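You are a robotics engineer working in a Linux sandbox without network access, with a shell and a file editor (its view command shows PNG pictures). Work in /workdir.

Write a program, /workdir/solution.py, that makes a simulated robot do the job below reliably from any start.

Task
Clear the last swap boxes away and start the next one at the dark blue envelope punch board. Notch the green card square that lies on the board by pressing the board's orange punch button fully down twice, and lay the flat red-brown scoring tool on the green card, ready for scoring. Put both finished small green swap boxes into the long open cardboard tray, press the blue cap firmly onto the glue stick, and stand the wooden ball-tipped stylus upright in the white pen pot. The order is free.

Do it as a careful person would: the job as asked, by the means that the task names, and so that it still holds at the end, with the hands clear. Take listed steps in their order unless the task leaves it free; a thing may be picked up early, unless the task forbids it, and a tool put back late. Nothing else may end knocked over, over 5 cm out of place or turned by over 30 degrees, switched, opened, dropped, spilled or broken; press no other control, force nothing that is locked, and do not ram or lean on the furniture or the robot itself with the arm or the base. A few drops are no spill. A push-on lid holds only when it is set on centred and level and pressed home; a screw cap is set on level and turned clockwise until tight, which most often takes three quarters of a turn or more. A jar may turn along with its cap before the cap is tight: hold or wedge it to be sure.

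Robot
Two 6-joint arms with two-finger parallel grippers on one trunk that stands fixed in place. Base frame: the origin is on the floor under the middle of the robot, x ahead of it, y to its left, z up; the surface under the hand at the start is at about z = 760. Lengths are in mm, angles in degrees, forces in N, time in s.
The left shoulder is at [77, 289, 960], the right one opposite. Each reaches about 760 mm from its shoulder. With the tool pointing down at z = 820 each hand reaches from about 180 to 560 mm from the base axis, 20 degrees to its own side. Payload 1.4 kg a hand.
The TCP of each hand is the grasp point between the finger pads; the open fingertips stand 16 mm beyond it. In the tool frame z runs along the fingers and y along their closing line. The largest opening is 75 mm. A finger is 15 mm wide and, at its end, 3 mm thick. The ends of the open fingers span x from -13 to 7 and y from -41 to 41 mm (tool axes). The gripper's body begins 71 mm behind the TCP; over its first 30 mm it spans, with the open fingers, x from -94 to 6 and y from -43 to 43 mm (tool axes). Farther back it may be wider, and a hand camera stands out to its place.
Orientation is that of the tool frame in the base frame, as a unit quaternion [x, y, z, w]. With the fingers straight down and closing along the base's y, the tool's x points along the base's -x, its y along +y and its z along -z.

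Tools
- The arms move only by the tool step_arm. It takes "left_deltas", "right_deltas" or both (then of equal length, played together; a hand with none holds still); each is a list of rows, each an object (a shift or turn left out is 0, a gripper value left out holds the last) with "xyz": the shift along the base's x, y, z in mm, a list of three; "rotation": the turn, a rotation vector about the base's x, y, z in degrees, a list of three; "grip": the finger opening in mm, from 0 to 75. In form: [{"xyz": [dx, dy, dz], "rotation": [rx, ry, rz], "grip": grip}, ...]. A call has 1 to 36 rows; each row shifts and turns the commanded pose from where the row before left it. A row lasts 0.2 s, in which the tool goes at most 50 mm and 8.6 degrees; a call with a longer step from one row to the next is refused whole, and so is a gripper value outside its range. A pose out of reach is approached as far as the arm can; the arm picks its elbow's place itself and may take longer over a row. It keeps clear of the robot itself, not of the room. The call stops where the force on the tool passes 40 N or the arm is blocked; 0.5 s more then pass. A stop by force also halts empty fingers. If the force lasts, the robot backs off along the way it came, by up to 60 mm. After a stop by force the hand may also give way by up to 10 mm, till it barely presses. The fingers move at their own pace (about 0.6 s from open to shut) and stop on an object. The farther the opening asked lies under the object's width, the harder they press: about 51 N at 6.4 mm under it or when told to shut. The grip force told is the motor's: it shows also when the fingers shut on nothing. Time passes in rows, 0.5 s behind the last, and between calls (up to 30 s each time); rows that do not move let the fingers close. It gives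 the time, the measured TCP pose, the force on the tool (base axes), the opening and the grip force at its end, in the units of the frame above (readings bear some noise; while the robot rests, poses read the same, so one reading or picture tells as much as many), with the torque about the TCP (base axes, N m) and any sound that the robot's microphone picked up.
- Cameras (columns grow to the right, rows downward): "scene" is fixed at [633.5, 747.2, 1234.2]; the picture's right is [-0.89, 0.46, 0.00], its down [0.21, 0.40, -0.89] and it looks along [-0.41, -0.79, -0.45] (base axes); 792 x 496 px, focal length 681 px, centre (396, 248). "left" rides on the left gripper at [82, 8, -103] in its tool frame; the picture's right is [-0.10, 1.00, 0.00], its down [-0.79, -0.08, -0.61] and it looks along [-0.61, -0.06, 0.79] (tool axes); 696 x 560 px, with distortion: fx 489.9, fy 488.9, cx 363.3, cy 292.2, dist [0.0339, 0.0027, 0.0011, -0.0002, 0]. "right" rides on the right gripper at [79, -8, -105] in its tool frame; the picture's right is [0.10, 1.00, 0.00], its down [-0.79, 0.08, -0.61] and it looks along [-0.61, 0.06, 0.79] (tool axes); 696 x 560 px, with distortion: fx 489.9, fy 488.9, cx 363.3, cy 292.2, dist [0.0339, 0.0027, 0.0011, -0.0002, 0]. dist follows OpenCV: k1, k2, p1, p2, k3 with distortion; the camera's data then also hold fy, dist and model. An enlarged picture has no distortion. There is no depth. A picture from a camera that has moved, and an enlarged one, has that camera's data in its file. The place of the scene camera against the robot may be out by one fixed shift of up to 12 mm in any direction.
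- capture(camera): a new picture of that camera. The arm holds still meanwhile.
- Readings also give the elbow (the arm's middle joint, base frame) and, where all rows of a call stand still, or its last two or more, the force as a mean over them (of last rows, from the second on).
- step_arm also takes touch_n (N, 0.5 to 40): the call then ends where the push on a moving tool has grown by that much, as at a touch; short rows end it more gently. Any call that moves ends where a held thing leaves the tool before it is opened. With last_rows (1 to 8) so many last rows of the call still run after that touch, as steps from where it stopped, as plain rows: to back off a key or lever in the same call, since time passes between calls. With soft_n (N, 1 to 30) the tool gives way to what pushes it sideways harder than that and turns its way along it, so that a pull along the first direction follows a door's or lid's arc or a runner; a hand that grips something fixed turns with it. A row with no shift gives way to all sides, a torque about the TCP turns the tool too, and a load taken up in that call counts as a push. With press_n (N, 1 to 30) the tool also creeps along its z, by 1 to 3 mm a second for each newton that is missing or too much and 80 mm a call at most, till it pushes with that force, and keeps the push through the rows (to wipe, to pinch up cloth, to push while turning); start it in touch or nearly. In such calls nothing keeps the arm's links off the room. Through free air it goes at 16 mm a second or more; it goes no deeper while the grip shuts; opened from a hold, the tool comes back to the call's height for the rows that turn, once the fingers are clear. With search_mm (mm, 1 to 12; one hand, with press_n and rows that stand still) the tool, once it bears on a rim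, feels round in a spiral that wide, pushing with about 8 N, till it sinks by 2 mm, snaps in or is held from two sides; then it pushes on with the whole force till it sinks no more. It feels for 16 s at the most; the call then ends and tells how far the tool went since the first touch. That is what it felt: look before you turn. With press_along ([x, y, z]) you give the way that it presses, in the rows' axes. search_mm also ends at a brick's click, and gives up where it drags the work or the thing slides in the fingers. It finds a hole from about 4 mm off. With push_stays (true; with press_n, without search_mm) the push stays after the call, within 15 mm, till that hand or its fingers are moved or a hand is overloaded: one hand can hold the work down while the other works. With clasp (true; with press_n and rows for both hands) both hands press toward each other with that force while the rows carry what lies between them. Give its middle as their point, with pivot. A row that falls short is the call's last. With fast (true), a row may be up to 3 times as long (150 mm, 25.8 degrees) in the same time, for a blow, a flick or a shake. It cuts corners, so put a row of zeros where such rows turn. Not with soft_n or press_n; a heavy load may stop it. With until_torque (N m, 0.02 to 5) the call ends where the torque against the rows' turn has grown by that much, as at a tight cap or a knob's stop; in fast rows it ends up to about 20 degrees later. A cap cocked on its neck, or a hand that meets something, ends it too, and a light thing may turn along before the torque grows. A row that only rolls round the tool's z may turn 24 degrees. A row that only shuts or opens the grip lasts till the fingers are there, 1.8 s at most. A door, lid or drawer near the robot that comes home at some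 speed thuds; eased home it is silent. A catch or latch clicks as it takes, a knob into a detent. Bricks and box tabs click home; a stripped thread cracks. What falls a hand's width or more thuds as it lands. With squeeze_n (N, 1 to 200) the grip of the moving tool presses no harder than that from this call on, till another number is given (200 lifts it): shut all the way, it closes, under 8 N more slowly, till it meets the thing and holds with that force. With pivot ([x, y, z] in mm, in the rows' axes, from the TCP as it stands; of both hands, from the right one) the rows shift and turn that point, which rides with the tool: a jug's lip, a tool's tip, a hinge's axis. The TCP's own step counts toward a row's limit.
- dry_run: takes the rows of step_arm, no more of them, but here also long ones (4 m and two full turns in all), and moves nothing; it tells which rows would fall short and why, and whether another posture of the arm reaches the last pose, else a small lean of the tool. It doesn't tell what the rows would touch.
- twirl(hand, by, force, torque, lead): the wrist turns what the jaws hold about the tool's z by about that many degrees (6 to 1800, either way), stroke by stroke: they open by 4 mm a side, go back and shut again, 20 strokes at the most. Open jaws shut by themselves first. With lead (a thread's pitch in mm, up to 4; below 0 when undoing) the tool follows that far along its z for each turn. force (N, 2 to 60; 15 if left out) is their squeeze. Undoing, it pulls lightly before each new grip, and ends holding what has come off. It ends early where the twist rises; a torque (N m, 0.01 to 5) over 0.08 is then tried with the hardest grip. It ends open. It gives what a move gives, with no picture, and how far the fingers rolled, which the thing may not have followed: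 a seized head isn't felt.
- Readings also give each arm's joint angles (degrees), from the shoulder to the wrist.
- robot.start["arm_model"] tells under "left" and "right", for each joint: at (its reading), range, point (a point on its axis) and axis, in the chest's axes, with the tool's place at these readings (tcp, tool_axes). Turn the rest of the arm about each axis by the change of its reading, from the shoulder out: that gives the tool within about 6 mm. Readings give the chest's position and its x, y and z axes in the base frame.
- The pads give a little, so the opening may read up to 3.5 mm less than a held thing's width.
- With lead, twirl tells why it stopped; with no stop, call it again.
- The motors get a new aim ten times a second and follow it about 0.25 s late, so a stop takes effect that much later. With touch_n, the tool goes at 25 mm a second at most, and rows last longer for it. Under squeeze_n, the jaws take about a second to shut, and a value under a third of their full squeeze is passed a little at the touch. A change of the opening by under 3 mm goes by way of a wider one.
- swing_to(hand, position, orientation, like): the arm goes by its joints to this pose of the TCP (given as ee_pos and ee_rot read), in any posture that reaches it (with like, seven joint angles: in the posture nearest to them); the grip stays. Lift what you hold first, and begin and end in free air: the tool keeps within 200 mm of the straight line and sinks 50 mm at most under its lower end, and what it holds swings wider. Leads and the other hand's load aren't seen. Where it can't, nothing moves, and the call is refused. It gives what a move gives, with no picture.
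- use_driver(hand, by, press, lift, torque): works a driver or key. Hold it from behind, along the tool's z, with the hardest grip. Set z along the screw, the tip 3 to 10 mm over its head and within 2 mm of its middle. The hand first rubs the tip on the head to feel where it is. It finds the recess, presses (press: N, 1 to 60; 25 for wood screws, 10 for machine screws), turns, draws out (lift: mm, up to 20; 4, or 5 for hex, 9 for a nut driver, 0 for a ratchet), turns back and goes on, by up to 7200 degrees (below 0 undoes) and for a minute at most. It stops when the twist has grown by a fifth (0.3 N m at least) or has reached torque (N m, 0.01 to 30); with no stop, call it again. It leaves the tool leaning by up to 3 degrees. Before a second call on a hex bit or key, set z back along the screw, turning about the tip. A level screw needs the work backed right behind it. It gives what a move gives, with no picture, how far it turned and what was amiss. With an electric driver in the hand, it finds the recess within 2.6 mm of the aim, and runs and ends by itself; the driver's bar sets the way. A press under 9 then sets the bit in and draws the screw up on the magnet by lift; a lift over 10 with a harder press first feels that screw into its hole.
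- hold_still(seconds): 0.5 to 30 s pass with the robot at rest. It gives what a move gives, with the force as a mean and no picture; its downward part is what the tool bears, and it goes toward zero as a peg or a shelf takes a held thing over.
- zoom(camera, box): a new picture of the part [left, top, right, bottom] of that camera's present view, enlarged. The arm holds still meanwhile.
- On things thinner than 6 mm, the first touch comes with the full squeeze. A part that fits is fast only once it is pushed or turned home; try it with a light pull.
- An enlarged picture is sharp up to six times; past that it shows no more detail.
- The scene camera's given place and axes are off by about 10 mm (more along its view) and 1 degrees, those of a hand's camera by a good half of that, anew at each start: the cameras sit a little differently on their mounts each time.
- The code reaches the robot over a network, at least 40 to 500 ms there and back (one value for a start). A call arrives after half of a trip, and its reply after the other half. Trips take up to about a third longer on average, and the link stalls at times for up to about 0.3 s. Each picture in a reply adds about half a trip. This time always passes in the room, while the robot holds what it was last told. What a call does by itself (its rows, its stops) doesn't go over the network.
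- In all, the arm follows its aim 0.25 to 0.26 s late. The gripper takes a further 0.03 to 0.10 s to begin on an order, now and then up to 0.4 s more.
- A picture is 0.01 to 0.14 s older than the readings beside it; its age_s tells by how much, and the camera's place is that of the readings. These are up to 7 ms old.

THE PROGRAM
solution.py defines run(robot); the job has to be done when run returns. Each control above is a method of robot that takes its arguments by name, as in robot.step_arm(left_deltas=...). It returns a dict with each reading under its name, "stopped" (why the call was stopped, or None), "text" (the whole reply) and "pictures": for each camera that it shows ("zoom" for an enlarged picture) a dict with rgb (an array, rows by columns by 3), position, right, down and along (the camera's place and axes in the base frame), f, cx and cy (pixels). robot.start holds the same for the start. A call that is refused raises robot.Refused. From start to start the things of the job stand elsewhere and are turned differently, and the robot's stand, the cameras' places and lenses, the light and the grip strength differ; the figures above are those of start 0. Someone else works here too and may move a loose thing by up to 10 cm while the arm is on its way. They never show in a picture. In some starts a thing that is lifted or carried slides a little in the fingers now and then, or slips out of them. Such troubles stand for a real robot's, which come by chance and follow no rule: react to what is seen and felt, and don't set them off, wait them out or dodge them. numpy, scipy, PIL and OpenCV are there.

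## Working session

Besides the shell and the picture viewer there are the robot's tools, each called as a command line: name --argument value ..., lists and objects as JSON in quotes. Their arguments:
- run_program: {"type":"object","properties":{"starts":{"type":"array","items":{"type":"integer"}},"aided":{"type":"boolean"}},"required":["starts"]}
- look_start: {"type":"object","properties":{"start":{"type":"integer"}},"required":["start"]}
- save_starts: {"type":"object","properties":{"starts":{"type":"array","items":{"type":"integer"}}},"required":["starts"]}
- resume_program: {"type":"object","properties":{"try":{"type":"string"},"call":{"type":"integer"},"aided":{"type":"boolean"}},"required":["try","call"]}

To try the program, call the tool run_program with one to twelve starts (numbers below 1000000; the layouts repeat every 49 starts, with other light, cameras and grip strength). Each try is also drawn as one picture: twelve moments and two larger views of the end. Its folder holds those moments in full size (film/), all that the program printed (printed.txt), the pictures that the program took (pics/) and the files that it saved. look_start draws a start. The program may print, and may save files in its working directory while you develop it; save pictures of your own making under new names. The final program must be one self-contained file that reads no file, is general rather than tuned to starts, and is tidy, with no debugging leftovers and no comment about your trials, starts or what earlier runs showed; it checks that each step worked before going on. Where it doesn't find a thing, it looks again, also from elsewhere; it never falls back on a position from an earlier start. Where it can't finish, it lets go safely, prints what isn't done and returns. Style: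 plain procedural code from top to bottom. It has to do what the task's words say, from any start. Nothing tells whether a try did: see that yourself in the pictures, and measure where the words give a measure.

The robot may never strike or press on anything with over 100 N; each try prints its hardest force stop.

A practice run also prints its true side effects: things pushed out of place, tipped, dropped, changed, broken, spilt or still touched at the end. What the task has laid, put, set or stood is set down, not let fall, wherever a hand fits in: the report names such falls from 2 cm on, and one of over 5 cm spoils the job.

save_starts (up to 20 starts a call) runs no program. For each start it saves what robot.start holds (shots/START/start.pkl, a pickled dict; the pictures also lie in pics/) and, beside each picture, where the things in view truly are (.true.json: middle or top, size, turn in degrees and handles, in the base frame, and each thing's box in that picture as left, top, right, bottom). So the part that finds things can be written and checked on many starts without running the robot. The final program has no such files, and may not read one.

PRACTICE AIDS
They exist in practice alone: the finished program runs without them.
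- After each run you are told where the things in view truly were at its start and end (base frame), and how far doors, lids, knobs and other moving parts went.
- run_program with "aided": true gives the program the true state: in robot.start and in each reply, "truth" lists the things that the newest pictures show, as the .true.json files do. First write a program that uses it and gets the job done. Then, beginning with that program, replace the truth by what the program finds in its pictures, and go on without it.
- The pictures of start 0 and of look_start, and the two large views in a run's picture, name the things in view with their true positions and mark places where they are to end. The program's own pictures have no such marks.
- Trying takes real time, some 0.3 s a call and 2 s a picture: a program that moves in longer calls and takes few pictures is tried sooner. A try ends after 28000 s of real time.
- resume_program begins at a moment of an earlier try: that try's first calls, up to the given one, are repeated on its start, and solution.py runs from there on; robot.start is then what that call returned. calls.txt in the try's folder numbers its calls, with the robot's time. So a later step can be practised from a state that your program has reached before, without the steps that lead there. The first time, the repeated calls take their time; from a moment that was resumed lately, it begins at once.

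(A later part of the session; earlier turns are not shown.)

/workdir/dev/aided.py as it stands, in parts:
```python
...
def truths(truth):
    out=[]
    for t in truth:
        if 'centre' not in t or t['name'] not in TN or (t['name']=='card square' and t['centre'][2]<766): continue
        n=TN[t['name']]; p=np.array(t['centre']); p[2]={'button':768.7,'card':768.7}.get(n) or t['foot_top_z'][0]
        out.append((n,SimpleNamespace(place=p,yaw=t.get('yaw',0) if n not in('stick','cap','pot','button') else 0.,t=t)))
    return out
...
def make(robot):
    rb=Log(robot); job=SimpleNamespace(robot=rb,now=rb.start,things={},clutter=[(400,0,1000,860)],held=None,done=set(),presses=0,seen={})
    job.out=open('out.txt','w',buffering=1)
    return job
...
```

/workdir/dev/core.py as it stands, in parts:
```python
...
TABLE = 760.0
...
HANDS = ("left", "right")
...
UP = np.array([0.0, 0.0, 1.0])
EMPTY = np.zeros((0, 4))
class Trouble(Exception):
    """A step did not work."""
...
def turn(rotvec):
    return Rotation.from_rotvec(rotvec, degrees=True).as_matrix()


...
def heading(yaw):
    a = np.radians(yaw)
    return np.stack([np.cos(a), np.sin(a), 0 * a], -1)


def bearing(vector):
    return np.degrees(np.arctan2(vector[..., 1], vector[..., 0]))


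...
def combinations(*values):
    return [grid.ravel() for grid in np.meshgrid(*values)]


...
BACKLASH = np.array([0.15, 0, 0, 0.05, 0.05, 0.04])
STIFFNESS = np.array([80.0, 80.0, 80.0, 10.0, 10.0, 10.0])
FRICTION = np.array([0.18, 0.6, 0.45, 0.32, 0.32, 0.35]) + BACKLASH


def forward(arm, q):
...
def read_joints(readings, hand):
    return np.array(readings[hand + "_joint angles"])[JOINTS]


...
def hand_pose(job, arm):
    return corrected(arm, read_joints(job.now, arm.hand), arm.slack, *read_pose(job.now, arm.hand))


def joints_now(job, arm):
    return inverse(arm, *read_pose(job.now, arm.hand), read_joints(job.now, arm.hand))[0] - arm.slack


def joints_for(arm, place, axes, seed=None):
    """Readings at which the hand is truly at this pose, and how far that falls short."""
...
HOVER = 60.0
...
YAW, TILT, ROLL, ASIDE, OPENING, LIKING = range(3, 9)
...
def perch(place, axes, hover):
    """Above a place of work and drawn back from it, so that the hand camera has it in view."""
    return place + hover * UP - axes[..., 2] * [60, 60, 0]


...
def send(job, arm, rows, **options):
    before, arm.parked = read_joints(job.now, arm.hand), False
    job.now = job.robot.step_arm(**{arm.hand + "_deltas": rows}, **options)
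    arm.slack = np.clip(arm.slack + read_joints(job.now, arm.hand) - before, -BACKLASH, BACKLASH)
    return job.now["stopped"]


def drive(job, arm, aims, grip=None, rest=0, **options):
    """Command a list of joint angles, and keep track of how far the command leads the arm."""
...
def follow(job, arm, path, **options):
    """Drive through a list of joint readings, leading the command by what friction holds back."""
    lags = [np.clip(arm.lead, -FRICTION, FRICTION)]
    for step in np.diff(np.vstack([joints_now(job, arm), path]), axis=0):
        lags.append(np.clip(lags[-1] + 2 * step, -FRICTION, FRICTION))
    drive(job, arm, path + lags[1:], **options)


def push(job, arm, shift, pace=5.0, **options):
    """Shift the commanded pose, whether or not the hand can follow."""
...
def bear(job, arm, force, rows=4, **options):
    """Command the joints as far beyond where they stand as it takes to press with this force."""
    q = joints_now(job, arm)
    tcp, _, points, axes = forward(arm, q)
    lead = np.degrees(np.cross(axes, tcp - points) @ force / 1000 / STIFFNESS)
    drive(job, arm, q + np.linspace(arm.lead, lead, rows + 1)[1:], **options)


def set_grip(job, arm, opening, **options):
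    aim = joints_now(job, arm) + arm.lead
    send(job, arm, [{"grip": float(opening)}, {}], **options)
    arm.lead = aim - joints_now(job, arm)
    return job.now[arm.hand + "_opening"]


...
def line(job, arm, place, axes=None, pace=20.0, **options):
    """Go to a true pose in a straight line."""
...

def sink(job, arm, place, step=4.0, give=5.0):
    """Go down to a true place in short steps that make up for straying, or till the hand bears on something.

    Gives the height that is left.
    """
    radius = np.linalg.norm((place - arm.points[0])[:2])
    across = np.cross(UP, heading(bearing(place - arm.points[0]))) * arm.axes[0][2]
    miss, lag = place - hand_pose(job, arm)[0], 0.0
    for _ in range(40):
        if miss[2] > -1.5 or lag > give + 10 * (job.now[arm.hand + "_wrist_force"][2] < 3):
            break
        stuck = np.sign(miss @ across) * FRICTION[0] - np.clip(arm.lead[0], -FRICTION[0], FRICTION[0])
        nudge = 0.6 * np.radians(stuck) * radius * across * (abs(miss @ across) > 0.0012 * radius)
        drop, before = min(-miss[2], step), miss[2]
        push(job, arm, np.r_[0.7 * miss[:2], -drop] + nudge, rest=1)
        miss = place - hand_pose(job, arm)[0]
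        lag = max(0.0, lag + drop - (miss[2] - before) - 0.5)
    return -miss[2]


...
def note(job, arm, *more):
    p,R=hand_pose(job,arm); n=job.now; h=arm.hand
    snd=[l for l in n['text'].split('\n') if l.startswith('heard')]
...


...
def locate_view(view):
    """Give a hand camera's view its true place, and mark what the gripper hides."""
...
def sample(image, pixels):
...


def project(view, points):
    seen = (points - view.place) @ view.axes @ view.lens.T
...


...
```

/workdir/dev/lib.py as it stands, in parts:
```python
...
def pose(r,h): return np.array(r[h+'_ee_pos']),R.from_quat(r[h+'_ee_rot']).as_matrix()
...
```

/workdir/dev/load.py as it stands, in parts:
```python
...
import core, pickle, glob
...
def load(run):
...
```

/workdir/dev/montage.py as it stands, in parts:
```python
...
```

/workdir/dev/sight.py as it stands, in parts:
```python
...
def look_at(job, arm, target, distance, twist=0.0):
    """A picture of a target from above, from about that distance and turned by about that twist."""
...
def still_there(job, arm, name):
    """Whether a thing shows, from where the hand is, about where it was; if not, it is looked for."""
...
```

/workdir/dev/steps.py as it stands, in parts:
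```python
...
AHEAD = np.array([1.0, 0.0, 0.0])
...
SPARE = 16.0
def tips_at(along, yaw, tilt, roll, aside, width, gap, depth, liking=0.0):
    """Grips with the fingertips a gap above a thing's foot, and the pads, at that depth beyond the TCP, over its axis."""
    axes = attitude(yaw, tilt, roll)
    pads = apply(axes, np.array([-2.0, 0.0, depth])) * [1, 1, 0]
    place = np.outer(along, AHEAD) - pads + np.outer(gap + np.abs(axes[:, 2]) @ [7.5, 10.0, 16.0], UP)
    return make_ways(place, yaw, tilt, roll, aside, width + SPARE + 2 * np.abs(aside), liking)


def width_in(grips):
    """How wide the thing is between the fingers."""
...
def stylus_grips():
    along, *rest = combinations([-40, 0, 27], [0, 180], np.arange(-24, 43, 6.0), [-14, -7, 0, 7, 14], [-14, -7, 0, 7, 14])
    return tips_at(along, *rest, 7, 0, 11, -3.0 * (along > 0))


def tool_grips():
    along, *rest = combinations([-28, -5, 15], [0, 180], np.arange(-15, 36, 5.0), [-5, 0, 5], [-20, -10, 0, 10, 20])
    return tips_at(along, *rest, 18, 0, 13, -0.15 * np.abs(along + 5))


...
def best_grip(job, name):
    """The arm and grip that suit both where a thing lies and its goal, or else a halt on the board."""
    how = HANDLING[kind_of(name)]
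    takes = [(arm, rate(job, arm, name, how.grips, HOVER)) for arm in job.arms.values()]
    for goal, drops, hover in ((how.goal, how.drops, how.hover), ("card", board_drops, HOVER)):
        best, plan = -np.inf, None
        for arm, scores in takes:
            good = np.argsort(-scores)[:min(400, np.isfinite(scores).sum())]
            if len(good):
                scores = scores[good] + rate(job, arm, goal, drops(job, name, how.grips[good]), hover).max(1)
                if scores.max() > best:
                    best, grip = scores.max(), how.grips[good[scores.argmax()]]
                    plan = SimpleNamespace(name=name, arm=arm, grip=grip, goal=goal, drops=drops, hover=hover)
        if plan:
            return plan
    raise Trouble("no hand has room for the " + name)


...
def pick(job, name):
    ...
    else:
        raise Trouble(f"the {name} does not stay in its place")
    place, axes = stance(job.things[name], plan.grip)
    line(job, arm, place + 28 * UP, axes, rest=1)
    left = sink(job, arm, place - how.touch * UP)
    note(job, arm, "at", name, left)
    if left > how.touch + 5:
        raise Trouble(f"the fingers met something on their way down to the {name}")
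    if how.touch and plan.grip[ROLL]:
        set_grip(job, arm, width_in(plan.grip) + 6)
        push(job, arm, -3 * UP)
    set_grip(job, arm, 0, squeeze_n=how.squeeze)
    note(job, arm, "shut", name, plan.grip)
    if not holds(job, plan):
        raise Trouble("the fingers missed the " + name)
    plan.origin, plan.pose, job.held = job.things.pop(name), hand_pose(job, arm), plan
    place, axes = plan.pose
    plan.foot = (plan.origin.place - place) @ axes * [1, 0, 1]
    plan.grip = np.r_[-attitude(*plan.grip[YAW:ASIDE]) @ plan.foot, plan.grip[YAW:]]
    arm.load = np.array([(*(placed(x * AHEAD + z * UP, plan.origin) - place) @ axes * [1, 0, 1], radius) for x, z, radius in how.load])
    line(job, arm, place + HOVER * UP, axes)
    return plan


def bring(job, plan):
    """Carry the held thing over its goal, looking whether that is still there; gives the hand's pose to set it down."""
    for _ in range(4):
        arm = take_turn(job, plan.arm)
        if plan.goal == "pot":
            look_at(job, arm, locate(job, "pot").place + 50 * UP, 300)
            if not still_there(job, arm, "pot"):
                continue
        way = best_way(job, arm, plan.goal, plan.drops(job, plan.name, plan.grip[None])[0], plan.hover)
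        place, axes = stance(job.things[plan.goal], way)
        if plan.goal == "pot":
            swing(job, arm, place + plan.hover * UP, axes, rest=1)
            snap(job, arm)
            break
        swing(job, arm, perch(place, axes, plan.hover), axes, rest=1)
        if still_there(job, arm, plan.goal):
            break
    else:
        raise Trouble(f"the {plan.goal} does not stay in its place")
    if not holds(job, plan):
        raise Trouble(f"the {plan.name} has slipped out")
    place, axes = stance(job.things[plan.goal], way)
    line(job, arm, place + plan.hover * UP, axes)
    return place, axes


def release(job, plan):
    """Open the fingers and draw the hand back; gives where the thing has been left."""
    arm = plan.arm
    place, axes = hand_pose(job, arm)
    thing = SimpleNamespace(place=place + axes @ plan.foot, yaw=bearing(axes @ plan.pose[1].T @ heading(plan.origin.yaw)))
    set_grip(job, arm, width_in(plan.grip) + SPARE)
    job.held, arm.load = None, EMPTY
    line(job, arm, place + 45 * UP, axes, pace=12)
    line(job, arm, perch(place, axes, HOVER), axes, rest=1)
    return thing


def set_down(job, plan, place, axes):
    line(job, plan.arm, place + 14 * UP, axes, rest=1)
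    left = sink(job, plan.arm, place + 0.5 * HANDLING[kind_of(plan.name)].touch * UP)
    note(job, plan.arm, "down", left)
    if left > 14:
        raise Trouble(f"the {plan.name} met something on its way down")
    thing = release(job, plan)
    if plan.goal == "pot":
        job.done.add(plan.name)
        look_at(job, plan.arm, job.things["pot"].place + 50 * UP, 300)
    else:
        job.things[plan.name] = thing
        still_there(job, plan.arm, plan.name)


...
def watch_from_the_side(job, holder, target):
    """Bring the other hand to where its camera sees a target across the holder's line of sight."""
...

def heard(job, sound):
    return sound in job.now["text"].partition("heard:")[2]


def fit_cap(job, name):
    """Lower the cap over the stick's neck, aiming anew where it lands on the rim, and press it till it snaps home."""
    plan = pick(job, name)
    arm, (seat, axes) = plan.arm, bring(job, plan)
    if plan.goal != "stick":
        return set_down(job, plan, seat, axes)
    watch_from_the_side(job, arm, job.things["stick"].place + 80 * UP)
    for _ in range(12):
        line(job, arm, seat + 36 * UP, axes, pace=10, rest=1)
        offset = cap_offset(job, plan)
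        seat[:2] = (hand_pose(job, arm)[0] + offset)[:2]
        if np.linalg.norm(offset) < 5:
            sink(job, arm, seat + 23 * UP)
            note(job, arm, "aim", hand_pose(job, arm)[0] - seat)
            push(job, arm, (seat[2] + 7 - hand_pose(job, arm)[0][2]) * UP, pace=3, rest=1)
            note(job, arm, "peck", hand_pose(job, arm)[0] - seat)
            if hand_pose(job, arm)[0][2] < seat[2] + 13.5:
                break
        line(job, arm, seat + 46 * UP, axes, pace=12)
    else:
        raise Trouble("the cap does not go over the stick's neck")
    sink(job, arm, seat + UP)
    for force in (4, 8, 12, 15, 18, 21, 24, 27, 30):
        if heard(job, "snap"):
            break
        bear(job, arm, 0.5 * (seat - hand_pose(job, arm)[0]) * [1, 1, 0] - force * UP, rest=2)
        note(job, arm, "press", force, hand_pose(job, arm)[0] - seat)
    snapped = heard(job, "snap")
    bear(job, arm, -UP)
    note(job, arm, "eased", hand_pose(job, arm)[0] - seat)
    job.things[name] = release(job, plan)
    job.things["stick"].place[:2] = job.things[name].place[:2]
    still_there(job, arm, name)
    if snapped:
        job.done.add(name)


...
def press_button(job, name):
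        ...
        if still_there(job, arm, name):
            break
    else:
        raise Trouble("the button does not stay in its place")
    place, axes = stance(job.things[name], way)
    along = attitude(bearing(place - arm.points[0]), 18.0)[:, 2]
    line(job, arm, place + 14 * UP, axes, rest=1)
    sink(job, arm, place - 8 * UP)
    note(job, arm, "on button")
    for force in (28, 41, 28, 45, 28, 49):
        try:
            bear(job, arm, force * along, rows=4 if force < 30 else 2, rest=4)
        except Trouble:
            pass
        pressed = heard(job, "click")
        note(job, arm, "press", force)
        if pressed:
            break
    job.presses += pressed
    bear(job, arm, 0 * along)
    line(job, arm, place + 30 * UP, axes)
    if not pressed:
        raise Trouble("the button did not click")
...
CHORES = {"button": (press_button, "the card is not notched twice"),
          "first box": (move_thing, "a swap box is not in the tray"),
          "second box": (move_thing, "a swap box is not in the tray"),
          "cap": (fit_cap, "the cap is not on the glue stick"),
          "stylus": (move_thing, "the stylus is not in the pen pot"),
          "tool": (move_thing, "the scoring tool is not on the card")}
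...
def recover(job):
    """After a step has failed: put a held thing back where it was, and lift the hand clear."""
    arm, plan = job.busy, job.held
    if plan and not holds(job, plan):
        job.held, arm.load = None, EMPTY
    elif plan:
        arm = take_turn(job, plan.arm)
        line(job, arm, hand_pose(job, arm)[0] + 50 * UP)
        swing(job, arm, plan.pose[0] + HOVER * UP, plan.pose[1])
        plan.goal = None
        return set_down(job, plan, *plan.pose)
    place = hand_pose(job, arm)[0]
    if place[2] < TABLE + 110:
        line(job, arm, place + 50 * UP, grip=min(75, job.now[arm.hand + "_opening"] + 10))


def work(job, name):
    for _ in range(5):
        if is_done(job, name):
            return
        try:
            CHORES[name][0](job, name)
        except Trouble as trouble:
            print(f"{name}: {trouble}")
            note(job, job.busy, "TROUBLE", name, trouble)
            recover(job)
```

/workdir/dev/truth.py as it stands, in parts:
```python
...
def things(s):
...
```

```bash
cd /workdir; python3 dev/montage.py /tmp/m.png 2 0.9 runs/029_start27/pics/{284,293,297,306}_right.png 2>&1 || ls runs/029_start27/pics | tr '\n' ' '
```

```text
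[ WARN:0@0.018] global loadsave.cpp:275 findDecoder imread_('runs/029_start27/pics/284_right.png'): can't open/read file: check file path/integrity
Traceback (most recent call last):
  File "/workdir/dev/montage.py", line 17, in <module>
    montage(sys.argv[4:],sys.argv[1],int(sys.argv[2]),float(sys.argv[3]))
    ~~~~~~~^^^^^^^^^^^^^^^^^^^^^^^^^^^^^^^^^^^^^^^^^^^^^^^^^^^^^^^^^^^^^^
  File "/workdir/dev/montage.py", line 6, in montage
    im=cv2.resize(im,None,fx=scale,fy=scale,interpolation=cv2.INTER_AREA if scale<1 else cv2.INTER_CUBIC)
cv2.error: OpenCV(4.12.0) /io/opencv/modules/imgproc/src/resize.cpp:4208: error: (-215:Assertion failed) !ssize.empty() in function 'resize'

000_left.json 000_left.png 000_right.json 000_right.png 000_scene.json 000_scene.png 004_right.json 004_right.png 006_right.json 006_right.png 009_right.json 009_right.png 011_right.json 011_right.png 014_right.json 014_right.png 016_right.json 016_right.png 019_right.json 019_right.png 021_right.json 021_right.png 026_left.json 026_left.png 028_left.json 028_left.png 031_left.json 031_left.png 033_left.json 033_left.png 036_left.json 036_left.png 038_left.json 038_left.png 041_left.json 041_left.png 043_left.json 043_left.png 046_left.json 046_left.png 048_left.json 048_left.png 051_left.json 051_left.png 053_left.json 053_left.png 056_left.json 056_left.png 060_right.json 060_right.png 062_right.json 062_right.png 065_right.json 065_right.png 067_right.json 067_right.png 070_right.json 070_right.png 072_right.json 072_right.png 088_right.json 088_right.png 100_left.json 100_left.png 115_left.json 115_left.png 126_left.json 126_left.png 128_left.json 128_left.png 143_left.json 143_left.png 153_left.json 153_left.png 157_right.json 157_right.png 165_right.json 165_right.png 170_zoom.json 170_zoom.png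 171_zoom.json 171_zoom.png 175_zoom.json 175_zoom.png 176_zoom.json 176_zoom.png 180_zoom.json 180_zoom.png 181_zoom.json 181_zoom.png 184_zoom.json 184_zoom.png 185_zoom.json 185_zoom.png 193_zoom.json 193_zoom.png 194_zoom.json 194_zoom.png 197_zoom.json 197_zoom.png 198_zoom.json 198_zoom.png 201_zoom.json 201_zoom.png 202_zoom.json 202_zoom.png 209_zoom.json 209_zoom.png 210_zoom.json 210_zoom.png 213_zoom.json 213_zoom.png 214_zoom.json 214_zoom.png 218_zoom.json 218_zoom.png 219_zoom.json 219_zoom.png 222_zoom.json 222_zoom.png 223_zoom.json 223_zoom.png 227_zoom.json 227_zoom.png 228_zoom.json 228_zoom.png 241_right.json 241_right.png 243_right.json 243_right.png 252_right.json 252_right.png 256_zoom.json 256_zoom.png 257_zoom.json 257_zoom.png 260_zoom.json 260_zoom.png 261_zoom.json 261_zoom.png 266_zoom.json 266_zoom.png 267_zoom.json 267_zoom.png 271_zoom.json 271_zoom.png 272_zoom.json 272_zoom.png 276_zoom.json 276_zoom.png 277_zoom.json 277_zoom.png 280_zoom.json 280_zoom.png 281_zoom.json 281_zoom.png 285_zoom.json 285_zoom.png 286_zoom.json 286_zoom.png 289_zoom.json 289_zoom.png 290_zoom.json 290_zoom.png 294_zoom.json 294_zoom.png 295_zoom.json 295_zoom.png 298_zoom.json 298_zoom.png 299_zoom.json 299_zoom.png 302_zoom.json 302_zoom.png 303_zoom.json 303_zoom.png 307_zoom.json 307_zoom.png 308_zoom.json 308_zoom.png 319_right.json 319_right.png 323_right.json 323_right.png 332_right.json 332_right.png 335_right.json 335_right.png 337_right.json 337_right.png 346_right.json 346_right.png 358_right.json 358_right.png 360_right.json 360_right.png 363_right.json 363_right.png 374_right.json 374_right.png 375_right.json 375_right.png 377_right.json 377_right.png 385_right.json 385_right.png 387_right.json 387_right.png 399_right.json 399_right.png 405_right.json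 405_right.png 407_right.json 407_right.png 409_right.json 409_right.png 411_right.json 411_right.png 413_right.json 413_right.png 415_right.json 415_right.png 419_left.json 419_left.png 421_left.json 421_left.png 423_left.json 423_left.png 425_left.json 425_left.png 427_left.json 427_left.png 
```

```bash
cd /workdir; python3 dev/montage.py /tmp/m.png 2 0.9 runs/029_start27/pics/{323,335,337,346}_right.png
```

```text
(no output)
```

View /tmp/m.png

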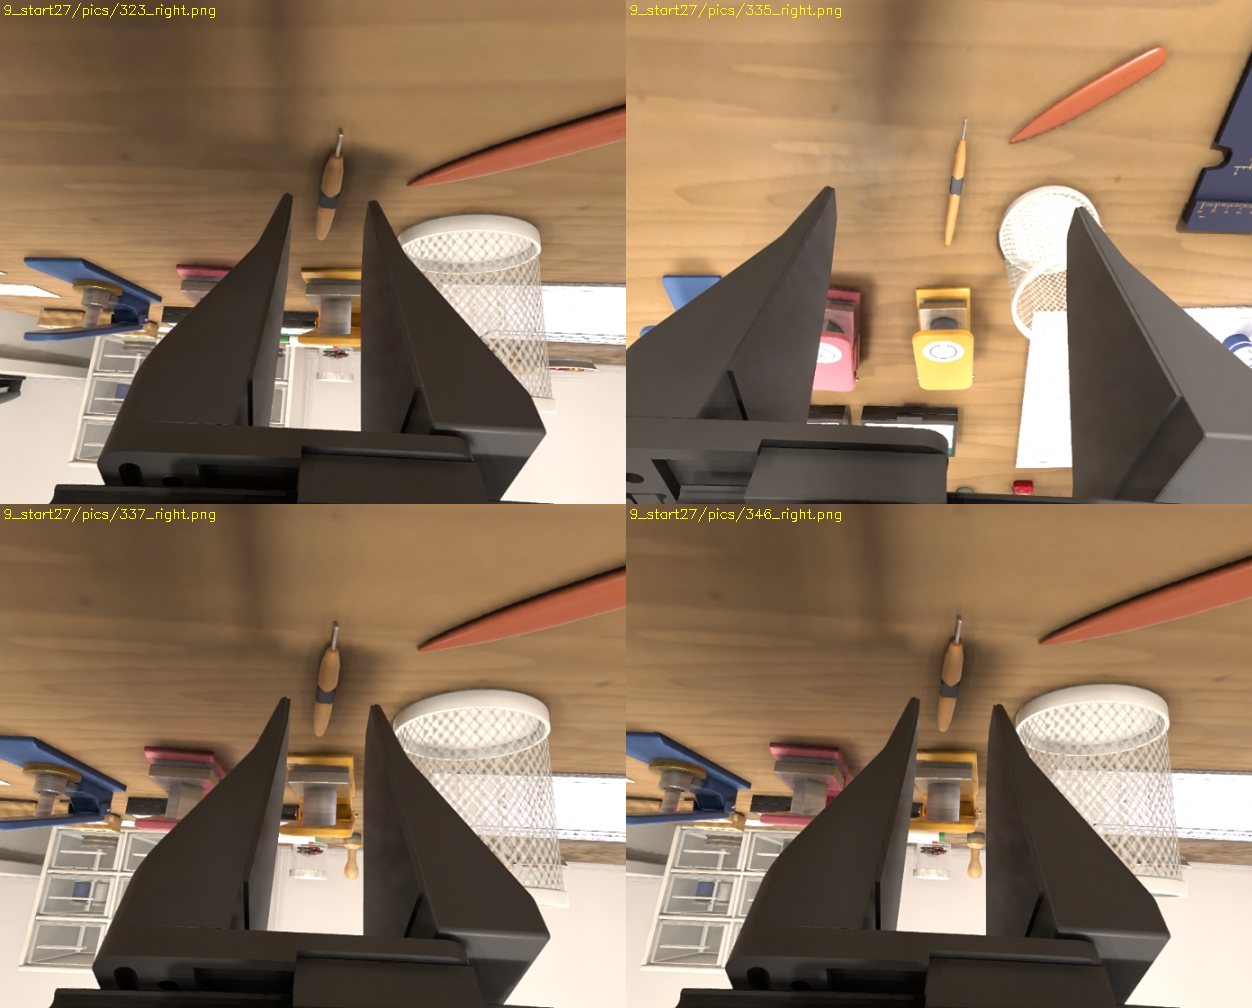

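```bash
cd /workdir; grep -H -B1 "shut stylus" runs/02[5-9]*/out.txt | cut -c1-190; python3 - <<'E'
import sys; sys.path.insert(0,'/workdir/dev')
from truth import things
for t in things(27):
    if t['name'] in('ball stylus','scoring tool','pen pot','glue stick','glue stick cap','swap box','cardboard tray'): print(t)
E
```

```text
runs/026_start1/out.txt-655 r at stylus 7.901238276291451 [ 369.6 -325.5  780.4] F [-1.7  0.1  5.9] o 23.1 
runs/026_start1/out.txt:657 r shut stylus [ 28.5   0.   17.5   0.  -18.    0.    0.   23.   -3. ] [ 369.4 -326.1  780.4] F [-0.  -1.   3.7] o 6.7 
--
runs/026_start3/out.txt-752 r at stylus 6.93294628047795 [ 363.9 -264.5  779.5] F [ 2.6 -0.3  4.4] o 50.4 
runs/026_start3/out.txt:755 r shut stylus [-41.5   0.   17.5 180.  -18.    0.  -14.   51.   -0. ] [ 363.5 -264.4  779.4] F [ 2.  -0.   3.8] o 5.8 
--
runs/029_start27/out.txt-428 r at stylus 6.193328157812061 [ 387.6 -318.5  778.5] F [-5.1 -1.  12.6] o 23.0 
runs/029_start27/out.txt:430 r shut stylus [ 35.1  -0.   17.4 180.   36.    0.    0.   23.   -3. ] [ 395.1 -318.5  778.9] F [-2.3 -0.3  7.9] o 0.9 
--
runs/029_start27/out.txt-455 r at stylus 6.335544016912422 [ 414.3 -320.3  778.7] F [-4.9 -0.9 12.6] o 22.9 
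runs/029_start27/out.txt:456 r shut stylus [ 35.1  -0.   17.4 180.   36.    0.    0.   23.   -3. ] [ 415.2 -319.3  779.3] F [-7.2 -0.2 12.4] o 14.5 stopped in row 1 (right hand): the force o
--
runs/029_start27/out.txt-472 r at stylus 6.2214520205589 [ 415.  -320.3  778.6] F [-3.5  0.5  9.5] o 22.6 
runs/029_start27/out.txt:474 r shut stylus [ 35.1  -0.   17.4 180.   36.    0.    0.   23.   -3. ] [ 416.7 -321.1  778.8] F [-2.4  0.2  6.7] o 0.0 
--
runs/029_start27/out.txt-504 r at stylus 7.587359916970399 [ 487.3 -374.5  780.3] F [-3.9  3.2  5.4] o 22.9 
runs/029_start27/out.txt:506 r shut stylus [ 29.6   0.   17.7   0.  -24.    0.    0.   23.   -3. ] [ 487.1 -374.2  780.3] F [-4.   1.8  5.2] o 7.1 
--
runs/029_start28/out.txt-282 r at stylus 6.784063661084701 [ 402.8 -291.8  779. ] F [ 1.1 -1.5  5.1] o 23.5 
runs/029_start28/out.txt:283 r shut stylus [ 27.3   0.   17.2   0.  -12.    0.    0.   23.   -3. ] [ 401.3 -292.6  778.7] F [-0.1 -1.2  5.9] o 6.5 
--
runs/029_start33/out.txt-278 r at stylus 5.975240618799262 [ 388.5 -219.4  779.8] F [-10.2  -3.3  18.4] o 23.3 
runs/029_start33/out.txt:281 r shut stylus [-48.8  -1.7  18.8   0.   42.   14.    0.   23.   -0. ] [ 390.6 -220.7  778.8] F [-13.1  -3.4  20.9] o 9.0 stopped in row 1 (right hand): the force
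--
runs/029_start38/out.txt-301 r at stylus 7.166852800075276 [ 312.8 -247.4  781.3] F [ 2.2  0.  12.1] o 36.4 
runs/029_start38/out.txt:306 r shut stylus [-35.8   2.5  19.1 180.   12.   14.   -7.   37.   -0. ] [ 316.9 -246.6  777.3] F [-0.3  0.4  9.7] o 4.0 
--
runs/029_start6/out.txt-345 r at stylus 7.906377970626181 [ 478.8 -336.1  780.6] F [-5.7 -0.7  3.3] o 22.4 
runs/029_start6/out.txt:348 r shut stylus [-42.6   0.   17.7 180.  -24.    0.    0.   23.   -0. ] [ 482.4 -336.1  780.7] F [-1.4  0.2  4.1] o 5.5 
{'name': 'swap box', 'centre': [599.0, 165.0, 773.0], 'size': [54.0, 36.0, 19.0], 'yaw': -90.0, 'tilt': 0, 'foot_top_z': [764.0, 783.0]}
{'name': 'cardboard tray', 'top': [337.0, 250.0, 764.0], 'size': [194.0, 124.0], 'yaw': -154.0}
{'name': 'swap box', 'centre': [599.0, 75.0, 773.0], 'size': [54.0, 36.0, 19.0], 'yaw': -90.0, 'tilt': 0, 'foot_top_z': [764.0, 783.0]}
{'name': 'glue stick', 'centre': [599.0, -35.0, 804.0], 'size': [24.0, 24.0, 81.0], 'yaw': -90.0, 'tilt': 0, 'foot_top_z': [764.0, 845.0]}
{'name': 'scoring tool', 'centre': [376.0, -238.0, 763.0], 'size': [114.0, 18.0, 6.0], 'yaw': -55.0, 'tilt': 0, 'foot_top_z': [760.0, 766.0]}
{'name': 'ball stylus', 'centre': [418.0, -322.0, 764.0], 'size': [108.0, 9.0, 9.0], 'yaw': 171.0, 'tilt': 0, 'foot_top_z': [760.0, 769.0]}
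{'name': 'pen pot', 'top': [483.0, -243.0, 764.0], 'size': [55.0, 55.0], 'yaw': 179.0}
{'name': 'pen pot', 'centre': [483.0, -243.0, 809.0], 'size': [80.0, 80.0, 98.0], 'yaw': 179.0, 'tilt': 0, 'foot_top_z': [760.0, 858.0]}
{'name': 'cardboard tray', 'centre': [337.0, 250.0, 774.0], 'size': [200.0, 130.0, 28.0], 'yaw': -154.0, 'tilt': 0, 'foot_top_z': [760.0, 788.0]}
{'name': 'glue stick cap', 'centre': [600.0, -120.0, 778.0], 'size': [26.0, 25.0, 28.0], 'yaw': -90.0, 'tilt': 0, 'foot_top_z': [764.0, 792.0]}
```

```bash
cd /workdir
cat > dev/data.py <<'E'
import sys; sys.path.insert(0,'/workdir/dev')
from load import *
import aided, os
def dataset(run):
    """calibrated views of a run, each with .things = truth in the calibrated frame"""
    run=glob.glob(f'/workdir/runs/{run}')[0]
    L,A,V=load(run); arms,shift=pickle.load(open(run+'/arms.pkl','rb'))
    for h in HANDS: A[h].offsets,A[h].mount,A[h].foot=arms[h].offsets,arms[h].mount,arms[h].foot
    V=[v for v in V if not v.zoom]
    for v in V:
        locate_view(v); v.things=aided.truths(v.truth or [])
        for n,t in v.things: t.place=t.place+shift
    return V
def mosaic(views,z,step=1.0,box=(50,-650,750,650),img=lambda v:v.rgb):
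    xs=np.arange(box[2],box[0],-step); ys=np.arange(box[3],box[1],-step)
    P=np.stack(np.broadcast_arrays(xs[:,None],ys[None],z*1.0),-1); S=0;W=0
    for v in views:
        px=project(v,P); w=sample(v.free,px); w=w*w
        im=sample(img(v),px); S=S+im*(w[...,None] if im.ndim==3 else w); W=W+w
    return S/np.maximum(W,1e-3)[...,None] if S.ndim==3 else S/np.maximum(W,1e-3),W
E
cat > /tmp/a.py <<'E'
import sys; sys.path.insert(0,'/workdir/dev')
from data import *
V=dataset('029_start33'); print([(v.call,v.arm.hand[0]) for v in V])
M,W=mosaic(V[18:28],764)
cv2.imwrite('/tmp/m.png',M[...,::-1])
E
python3 /tmp/a.py
```

```text
[(0, 'r'), (0, 'l'), (3, 'r'), (5, 'r'), (7, 'r'), (9, 'r'), (11, 'r'), (13, 'r'), (15, 'r'), (17, 'r'), (20, 'l'), (22, 'l'), (24, 'l'), (26, 'l'), (28, 'l'), (30, 'l'), (32, 'l'), (34, 'l'), (36, 'l'), (38, 'l'), (40, 'l'), (42, 'l'), (44, 'l'), (47, 'r'), (49, 'r'), (51, 'r'), (53, 'r'), (55, 'r'), (58, 'l'), (71, 'l'), (79, 'l'), (89, 'l'), (95, 'l'), (97, 'l'), (107, 'l'), (113, 'l'), (116, 'r'), (129, 'r'), (156, 'r'), (159, 'r'), (175, 'r'), (176, 'r'), (178, 'r'), (190, 'r'), (192, 'r'), (208, 'r'), (220, 'r'), (222, 'r'), (224, 'r'), (226, 'r'), (228, 'r'), (230, 'r'), (233, 'l'), (235, 'l'), (237, 'l'), (239, 'l'), (241, 'l')][ WARN:0@5.684] global loadsave.cpp:1063 imwrite_ Unsupported depth image for selected encoder is fallbacked to CV_8U.
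```

View /tmp/m.png

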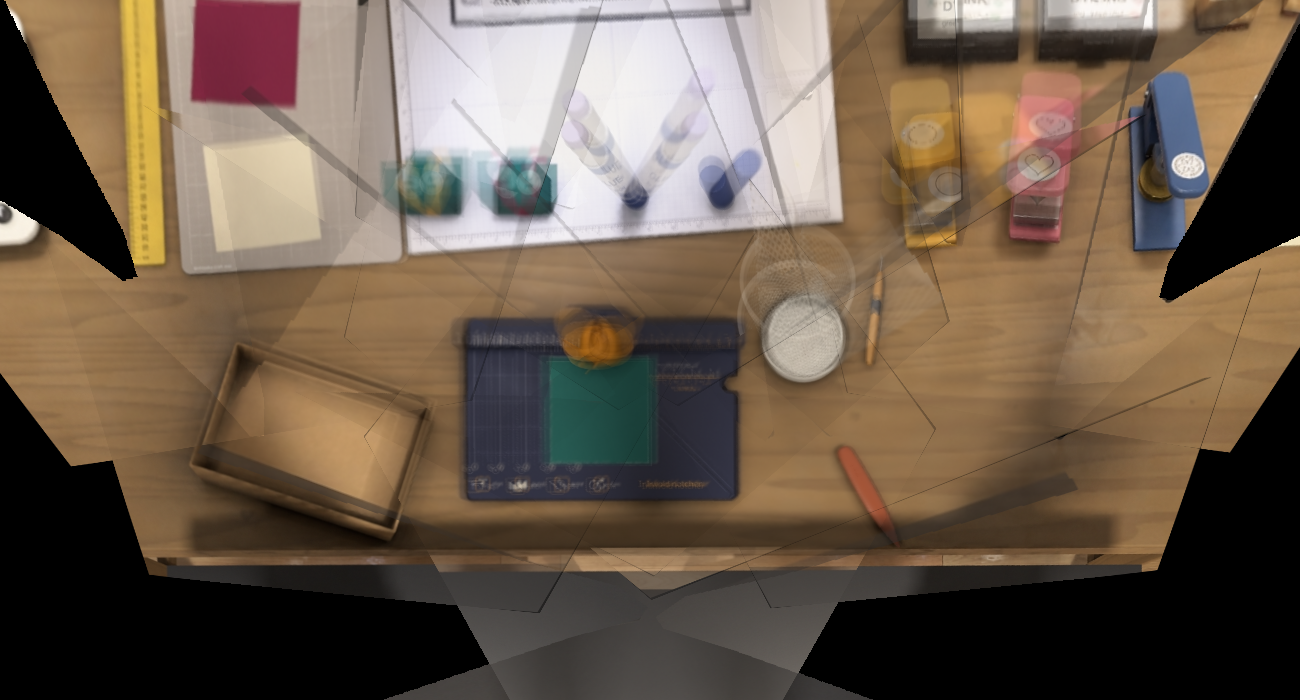

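```bash
cd /workdir; cat dev/t_plan.py; python3 - <<'E'
import re
p='dev/core.py'; s=open(p).read()
s=s.replace('''    """Drive through a list of joint readings, leading the command by what friction holds back."""''','''    """Drive freely through a list of joint readings, leading the command by what friction holds back.

    A lead that is left beyond what friction explains is an error of the reckoning, and is dropped.
    """''')
s=s.replace('''    drive(job, arm, path + lags[1:], **options)
''','''    drive(job, arm, path + lags[1:], **options)
    arm.lead = np.clip(arm.lead, -MOST_LEAD, MOST_LEAD)
''')
s=s.replace('''FRICTION = np.array([0.18, 0.6, 0.45, 0.32, 0.32, 0.35]) + BACKLASH
''','''FRICTION = np.array([0.18, 0.6, 0.45, 0.32, 0.32, 0.35]) + BACKLASH
MOST_LEAD = np.array([0.4, 1.0, 0.9, 0.5, 0.5, 0.5])
''')
s=s.replace('''def sink(job, arm, place, step=4.0, give=5.0):''','''def lift(job, arm, height, **options):
    """Go straight up, leaning the fingers outward where the arm would else be stretched."""
    place, axes = hand_pose(job, arm)
    leans = turn(np.outer(np.arange(0, 25, 3), heading(bearing(place - arm.points[0]) - 90))) @ axes
    q = joints_for(arm, np.tile(place + height * UP, (len(leans), 1)), leans)[0]
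    line(job, arm, place + height * UP, leans[np.argmax(q[:, 2] > 44)], **options)


def sink(job, arm, place, step=4.0, give=5.0):''')
s=s.replace('''        if miss[2] > -1.5 or lag > give + 10 * (job.now[arm.hand + "_wrist_force"][2] < 3):
            break''','''        borne = job.now[arm.hand + "_wrist_force"][2]
        if miss[2] > -1.5 or lag > np.interp(borne, [3, 3.1, 6], [give + 10, give, 1]):
            break''')
s=s.replace('''    send(job, arm, [{"grip": float(opening)}, {}], **options)
    arm.lead = aim - joints_now(job, arm)
    return job.now[arm.hand + "_opening"]''','''    stopped = send(job, arm, [{"grip": float(opening)}, {}], **options)
    arm.lead = np.zeros(6) if stopped else aim - joints_now(job, arm)
    if stopped:
        raise Trouble(stopped)''')
open(p,'w').write(s)
p='dev/steps.py'; s=open(p).read()
s=s.replace('''    place = np.outer(along, AHEAD) - pads + np.outer(gap + np.abs(axes[:, 2]) @ [7.5, 10.0, 16.0], UP)
''','''    place = np.outer(along, AHEAD) - pads + np.outer(gap + 0.7 + 2.4 * axes[:, 2, 0] + np.abs(axes[:, 2]) @ [10.6, 10.0, 16.0], UP)
''')
s=s.replace("np.arange(-24, 43, 6.0), [-14, -7, 0, 7, 14], [-14, -7, 0, 7, 14])","np.arange(-30, 19, 6.0), [-14, -7, 0, 7, 14], [-14, -7, 0, 7, 14])")
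s=s.replace("np.arange(-15, 36, 5.0), [-5, 0, 5]","np.arange(-20, 21, 5.0), [-5, 0, 5]")
s=s.replace('''    for goal, drops, hover in ((how.goal, how.drops, how.hover), ("card", board_drops, HOVER)):
        best, plan = -np.inf, None
        for arm, scores in takes:''','''    best, plan = -np.inf, None
    for goal, drops, hover, detour in ((how.goal, how.drops, how.hover, 0), ("card", board_drops, HOVER, 22)):
        for arm, scores in takes:''')
s=s.replace('''how.grips[good]), hover).max(1)
''','''how.grips[good]), hover).max(1) - detour
''')
s=s.replace('''goal=goal, drops=drops, hover=hover)
        if plan:
            return plan
    raise Trouble("no hand has room for the " + name)
''','''goal=goal, drops=drops, hover=hover, score=best)
    if not plan:
        raise Trouble("no hand has room for the " + name)
    return plan
''')
s=s.replace('''    if how.touch and plan.grip[ROLL]:
        set_grip(job, arm, width_in(plan.grip) + 6)
        push(job, arm, -3 * UP)
''','''    if how.touch:
        bear(job, arm, -2 * UP, rows=2)
    if how.touch and plan.grip[ROLL]:
        set_grip(job, arm, width_in(plan.grip) + 6)
        sink(job, arm, place - (how.touch + 2) * UP, step=3.0)
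        bear(job, arm, -2 * UP, rows=2)
''')
s=s.replace('''    line(job, arm, place + HOVER * UP, axes)
    return plan''','''    lift(job, arm, HOVER)
    return plan''')
s=s.replace('''    """Open the fingers and draw the hand back; gives where the thing has been left."""
    arm = plan.arm
    place, axes = hand_pose(job, arm)
    thing = SimpleNamespace(place=place + axes @ plan.foot, yaw=bearing(axes @ plan.pose[1].T @ heading(plan.origin.yaw)))
    set_grip(job, arm, width_in(plan.grip) + SPARE)
    job.held, arm.load = None, EMPTY
    line(job, arm, place + 45 * UP, axes, pace=12)
    line(job, arm, perch(place, axes, HOVER), axes, rest=1)
    return thing
''','''    """Open the fingers, note where the thing has been left, and draw the hand back."""
    arm = plan.arm
    place, axes = hand_pose(job, arm)
    set_grip(job, arm, width_in(plan.grip) + SPARE)
    job.held, arm.load = None, EMPTY
    if plan.goal != "pot":
        yaw = bearing(axes @ plan.pose[1].T @ heading(plan.origin.yaw))
        job.things[plan.name] = SimpleNamespace(place=place + axes @ plan.foot, yaw=yaw)
    lift(job, arm, 45, pace=12)
    line(job, arm, perch(place, axes, HOVER), rest=1)
''')
s=s.replace('''    thing = release(job, plan)
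    if plan.goal == "pot":
        job.done.add(plan.name)
        look_at(job, plan.arm, job.things["pot"].place + 50 * UP, 300)
    else:
        job.things[plan.name] = thing
        still_there(job, plan.arm, plan.name)
''','''    if plan.goal == "pot":
        job.done.add(plan.name)
    release(job, plan)
    if plan.goal == "pot":
        look_at(job, plan.arm, job.things["pot"].place + 50 * UP, 300)
    else:
        still_there(job, plan.arm, plan.name)
''')
s=s.replace('''    snapped = heard(job, "snap")
    bear(job, arm, -UP)
    note(job, arm, "eased", hand_pose(job, arm)[0] - seat)
    job.things[name] = release(job, plan)
    job.things["stick"].place[:2] = job.things[name].place[:2]
    still_there(job, arm, name)
    if snapped:
        job.done.add(name)
''','''    if not heard(job, "snap"):
        raise Trouble("the cap does not snap home")
    job.done.add(name)
    bear(job, arm, -UP)
    note(job, arm, "eased", hand_pose(job, arm)[0] - seat)
    release(job, plan)
    job.things["stick"].place[:2] = job.things[name].place[:2]
    still_there(job, arm, name)
''')
s=s.replace("        line(job, arm, hand_pose(job, arm)[0] + 50 * UP)\n","        lift(job, arm, 50)\n")
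s=s.replace('''    place = hand_pose(job, arm)[0]
    if place[2] < TABLE + 110:
        line(job, arm, place + 50 * UP, grip=min(75, job.now[arm.hand + "_opening"] + 10))''','''    if hand_pose(job, arm)[0][2] < TABLE + 110:
        lift(job, arm, 50, grip=min(75, job.now[arm.hand + "_opening"] + 10))''')
s=s.replace('''        try:
            CHORES[name][0](job, name)
        except Trouble as trouble:
            print(f"{name}: {trouble}")
            note(job, job.busy, "TROUBLE", name, trouble)
            recover(job)''','''        if not attempt(job, CHORES[name][0], name):
            any(attempt(job, recover) for _ in range(3))''')
s=s.replace('''def work(job, name):''','''def attempt(job, step, *arguments):
    """Whether a step goes through."""
    try:
        step(job, *arguments)
    except (Trouble, job.robot.Refused) as trouble:
        print(f"{step.__name__.replace('_', ' ')}: {trouble}")
        note(job, job.busy, "TROUBLE", arguments, trouble)
        return False
    return True


def work(job, name):''')
open(p,'w').write(s)
E
cat dev/lib.py | sed -n 25,50p
```

```text
import os,sys,pickle,time; sys.path.insert(0,'/workdir/dev')
from steps import *
from truth import things
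from aided import truths
rng=np.random.default_rng(int(sys.argv[1]))
for s in map(int,sys.argv[2:]) if sys.argv[2:] else range(39):
    st=pickle.load(open(f'/workdir/shots/{s}/start.pkl','rb')); job=SimpleNamespace(arms={h:make_arm(st,h) for h in HANDS})
    job.things={}; job.clutter=[]
    for n,t in sorted(truths(things(s)),key=lambda x:-x[1].place[1]): job.things[('second box' if 'first box' in job.things else 'first box') if n=='box' else n]=t
    for t in things(s):
        if t['name']=='circle punch' and 'centre' in t: job.clutter=[(t['centre'][0]+dx,t['centre'][1]+dy,25,822) for dx in (-30,0,30) for dy in (0,-109)]
    for a in job.arms.values(): set_errors(a,rng.normal(size=18)*SPREAD)
    out=[]; t0=time.time()
    for n in os.environ.get('N','first box,second box,cap,stylus,tool').split(','):
        try:
            P=best_grip(job,n); arm,g=P.arm,P.grip
            d=best_way(job,arm,P.goal,P.drops(job,n,g[None])[0],P.hover); sc=rate(job,arm,n,g,HOVER)
            if P.drops is board_drops or sc<float(os.environ.get('B',99)): out.append('RELAY '*(P.drops is board_drops)+'%s %s x%3d y%4d t%3d r%3d a%3d %3.0f >y%4d t%3d %3.0f'%(n[:3],arm.hand[0],g[0],wrap(g[3]+job.things[n].yaw),g[4],g[5],g[6],sc,wrap(d[3]+job.things[P.goal].yaw),d[4],rate(job,arm,P.goal,d,P.hover)))
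            if 'box' in n: job.things[n].place=placed(np.array([45*np.sign(d[0]),0,4]),job.things['tray'])
        except (Trouble,KeyError) as e: out.append('%s FAIL %s'%(n[:3],e))
    if out: print(s,*out,'%.0fs'%(time.time()-t0),sep='|')
    p0,R0=pose(rb.last,h)
    rv=np.zeros(3) if Rt is None else R.from_matrix(Rt@R0.T).as_rotvec(degrees=True)
    return rb.step_arm(**{h+'_deltas':rows(np.array(p)-p0,rv,step,grip=grip)+[{}]*hold},**k)
J=[0,1,3,4,5,6]
def fk(m,q,chest=np.array([0,0,960.]),full=False):
    T=np.eye(3); t=np.zeros(3); pts=[]; ax=[]
    for j in J:
        a=np.array(m['axis'][j]); a=a/np.linalg.norm(a); c=np.array(m['point'][j])
        pts.append(T@c+t+chest); ax.append(T@a)
        Q=R.from_rotvec(a*(q[j]-m['at'][j]),degrees=True).as_matrix()
        t=t+T@(c-Q@c); T=T@Q
    Rt=T@R.from_matrix(np.array(m['tool_axes']).T).as_matrix()
    p=T@np.array(m['tcp'])+t+chest
    return (p,Rt,np.array(pts),np.array(ax)) if full else (p,Rt)
def ik(m,p,Rt,q0):
    q=np.array(q0,float)
    for i in range(30):
        p0,R0,pts,ax=fk(m,q,full=True)
        e=np.r_[p-p0,R.from_matrix(Rt@R0.T).as_rotvec()*200]
        if np.linalg.norm(e)<1e-3: break
        Jm=np.vstack([np.cross(ax,p0-pts).T,ax.T*200])
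        q[J]+=np.clip(np.degrees(np.linalg.solve(Jm.T@Jm+np.eye(6),Jm.T@e)),-20,20)
    return q
```

```bash
cd /workdir; sed -n 1,22p dev/lib.py; python3 - <<'E'
p='dev/core.py'; s=open(p).read()
s=s.replace('''    arm.slack = np.clip(arm.slack + read_joints(job.now, arm.hand) - before, -BACKLASH, BACKLASH)
''','''    arm.slack = np.clip(arm.slack + read_joints(job.now, arm.hand) - before, -BACKLASH, BACKLASH)
    job.heard += job.now["text"].partition("heard:")[2]
''')
open(p,'w').write(s)
p='dev/steps.py'; s=open(p).read()
s=s.replace('''def heard(job, sound):
    return sound in job.now["text"].partition("heard:")[2]


''','')
s=s.replace('''    watch_from_the_side(job, arm, job.things["stick"].place + 80 * UP)
''','''    watch_from_the_side(job, arm, job.things["stick"].place + 80 * UP)
    job.heard = ""
''')
s=s.replace('''        if heard(job, "snap"):''','''        if "snap" in job.heard:''')
s=s.replace('''    if not heard(job, "snap"):
''','''    if "snap" not in job.heard and hand_pose(job, arm)[0][2] > seat[2] + 2:
''')
s=s.replace('''    note(job, arm, "on button")
''','''    note(job, arm, "on button")
    job.heard = ""
''')
s=s.replace('''pressed = heard(job, "click")''','''pressed = "click" in job.heard''')
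open(p,'w').write(s)
p='dev/aided.py'; s=open(p).read()
s=s.replace("presses=0,seen={})","presses=0,seen={},heard='')")
open(p,'w').write(s)
E
(N=stylus,tool B=8 python3 dev/t_plan.py 1 $(seq 0 19) > /tmp/p1.txt &  N=stylus,tool B=8 python3 dev/t_plan.py 1 $(seq 20 38) > /tmp/p2.txt; wait); cat /tmp/p1.txt /tmp/p2.txt
```

```text
import numpy as np, pickle, os
from scipy.spatial.transform import Rotation as R
np.set_printoptions(precision=2,suppress=True,linewidth=200)
DOWN=np.diag([-1.,1,-1])
def tool_rot(yaw,tilt=0,roll=0):
    return R.from_euler('ZYX',[yaw,-tilt,roll],degrees=True).as_matrix()@DOWN
class Log:
    def __init__(s,robot):
        s.r=robot; s.start=robot.start; s.last=robot.start; s.log=[('start',{},robot.start)]; s.Refused=robot.Refused
    def __getattr__(s,n):
        def f(**k):
            r=getattr(s.r,n)(**k); s.log.append((n,k,r))
            if 'time' in r: s.last=r
            else: r['readings']={a:b for a,b in s.last.items() if a not in('pictures','truth','arm_model')}
            return r
        return f
    def save(s): pickle.dump(s.log,open('log.pkl','wb'))
def pose(r,h): return np.array(r[h+'_ee_pos']),R.from_quat(r[h+'_ee_rot']).as_matrix()
def rows(dp,rv,step=30,turn=6,grip=None):
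    n=int(max(1,np.ceil(np.linalg.norm(dp)/step),np.ceil(np.linalg.norm(rv)/turn)))
    out=[{'xyz':list(map(float,np.array(dp)/n)),'rotation':list(map(float,np.array(rv)/n))} for i in range(n)]
    if grip is not None: out[0]['grip']=grip
3|too l x  0 y -84 t 10 r  0 a 20   1 >y -60 t 10  14|16s
4|RELAY sty r x 31 y  37 t 12 r  0 a  0  10 >y  40 t 12  14|13s
8|RELAY sty r x  0 y -36 t -6 r  0 a  0  14 >y  40 t -6  14|12s
9|RELAY sty r x -5 y  95 t 18 r  0 a  0   9 >y  40 t 18  13|11s
13|RELAY sty r x-42 y  21 t  0 r  0 a  0  14 >y  40 t  0  15|8s
14|too r x 17 y-117 t-20 r  0 a  0   6 >y -80 t-20   9|6s
15|RELAY sty r x-42 y  13 t  0 r  0 a  0  14 >y  40 t  0  15|10s
20|RELAY sty r x-42 y  34 t  0 r  0 a  0  14 >y  40 t  0  15|14s
21|RELAY sty r x  5 y  46 t 18 r  0 a  0  12 >y  40 t 18  13|11s
26|RELAY sty r x-42 y  42 t  0 r  0 a  0  14 >y  40 t  0  14|18s
30|RELAY sty r x-42 y  13 t  0 r  0 a  0  15 >y  40 t  0  15|8s
33|RELAY sty r x 23 y  -7 t  6 r  0 a  0   6 >y  40 t  6  14|5s
34|RELAY sty r x-43 y  44 t  6 r  0 a  0  13 >y  40 t  6  14|too r x -2 y  84 t  0 r  0 a-20   6 >y  90 t  0  13|10s
36|RELAY sty r x  4 y -47 t 12 r  0 a  0  13 >y  40 t 12  13|10s
38|RELAY sty r x  3 y  35 t  6 r  0 a  0  13 >y  40 t  6  14|10s
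```

```bash
cd /workdir; python3 - <<'E'
p='dev/steps.py'; s=open(p).read()
s=s.replace('''    along, *rest = combinations([-40, 0, 27], [0, 180], np.arange(-30, 19, 6.0), [-14, -7, 0, 7, 14], [-14, -7, 0, 7, 14])
    return tips_at(along, *rest, 7, 0, 11, -3.0 * (along > 0))''','''    along, yaw, tilt, *rest = combinations([-40, 0, 27], [0, 180], np.arange(-30, 19, 6.0), *[[-14, -7, 0, 7, 14]] * 2)
    return tips_at(along, yaw, tilt, *rest, 7, 0, 11, -3.0 * (along > 0) - 0.15 * np.maximum(tilt, 0))''')
open(p,'w').write(s)
E
df -h /workdir | tail -1; du -sh runs
```

```text
/dev/vda        252G  3.4G   78G   5% /
1.9G	runs
```

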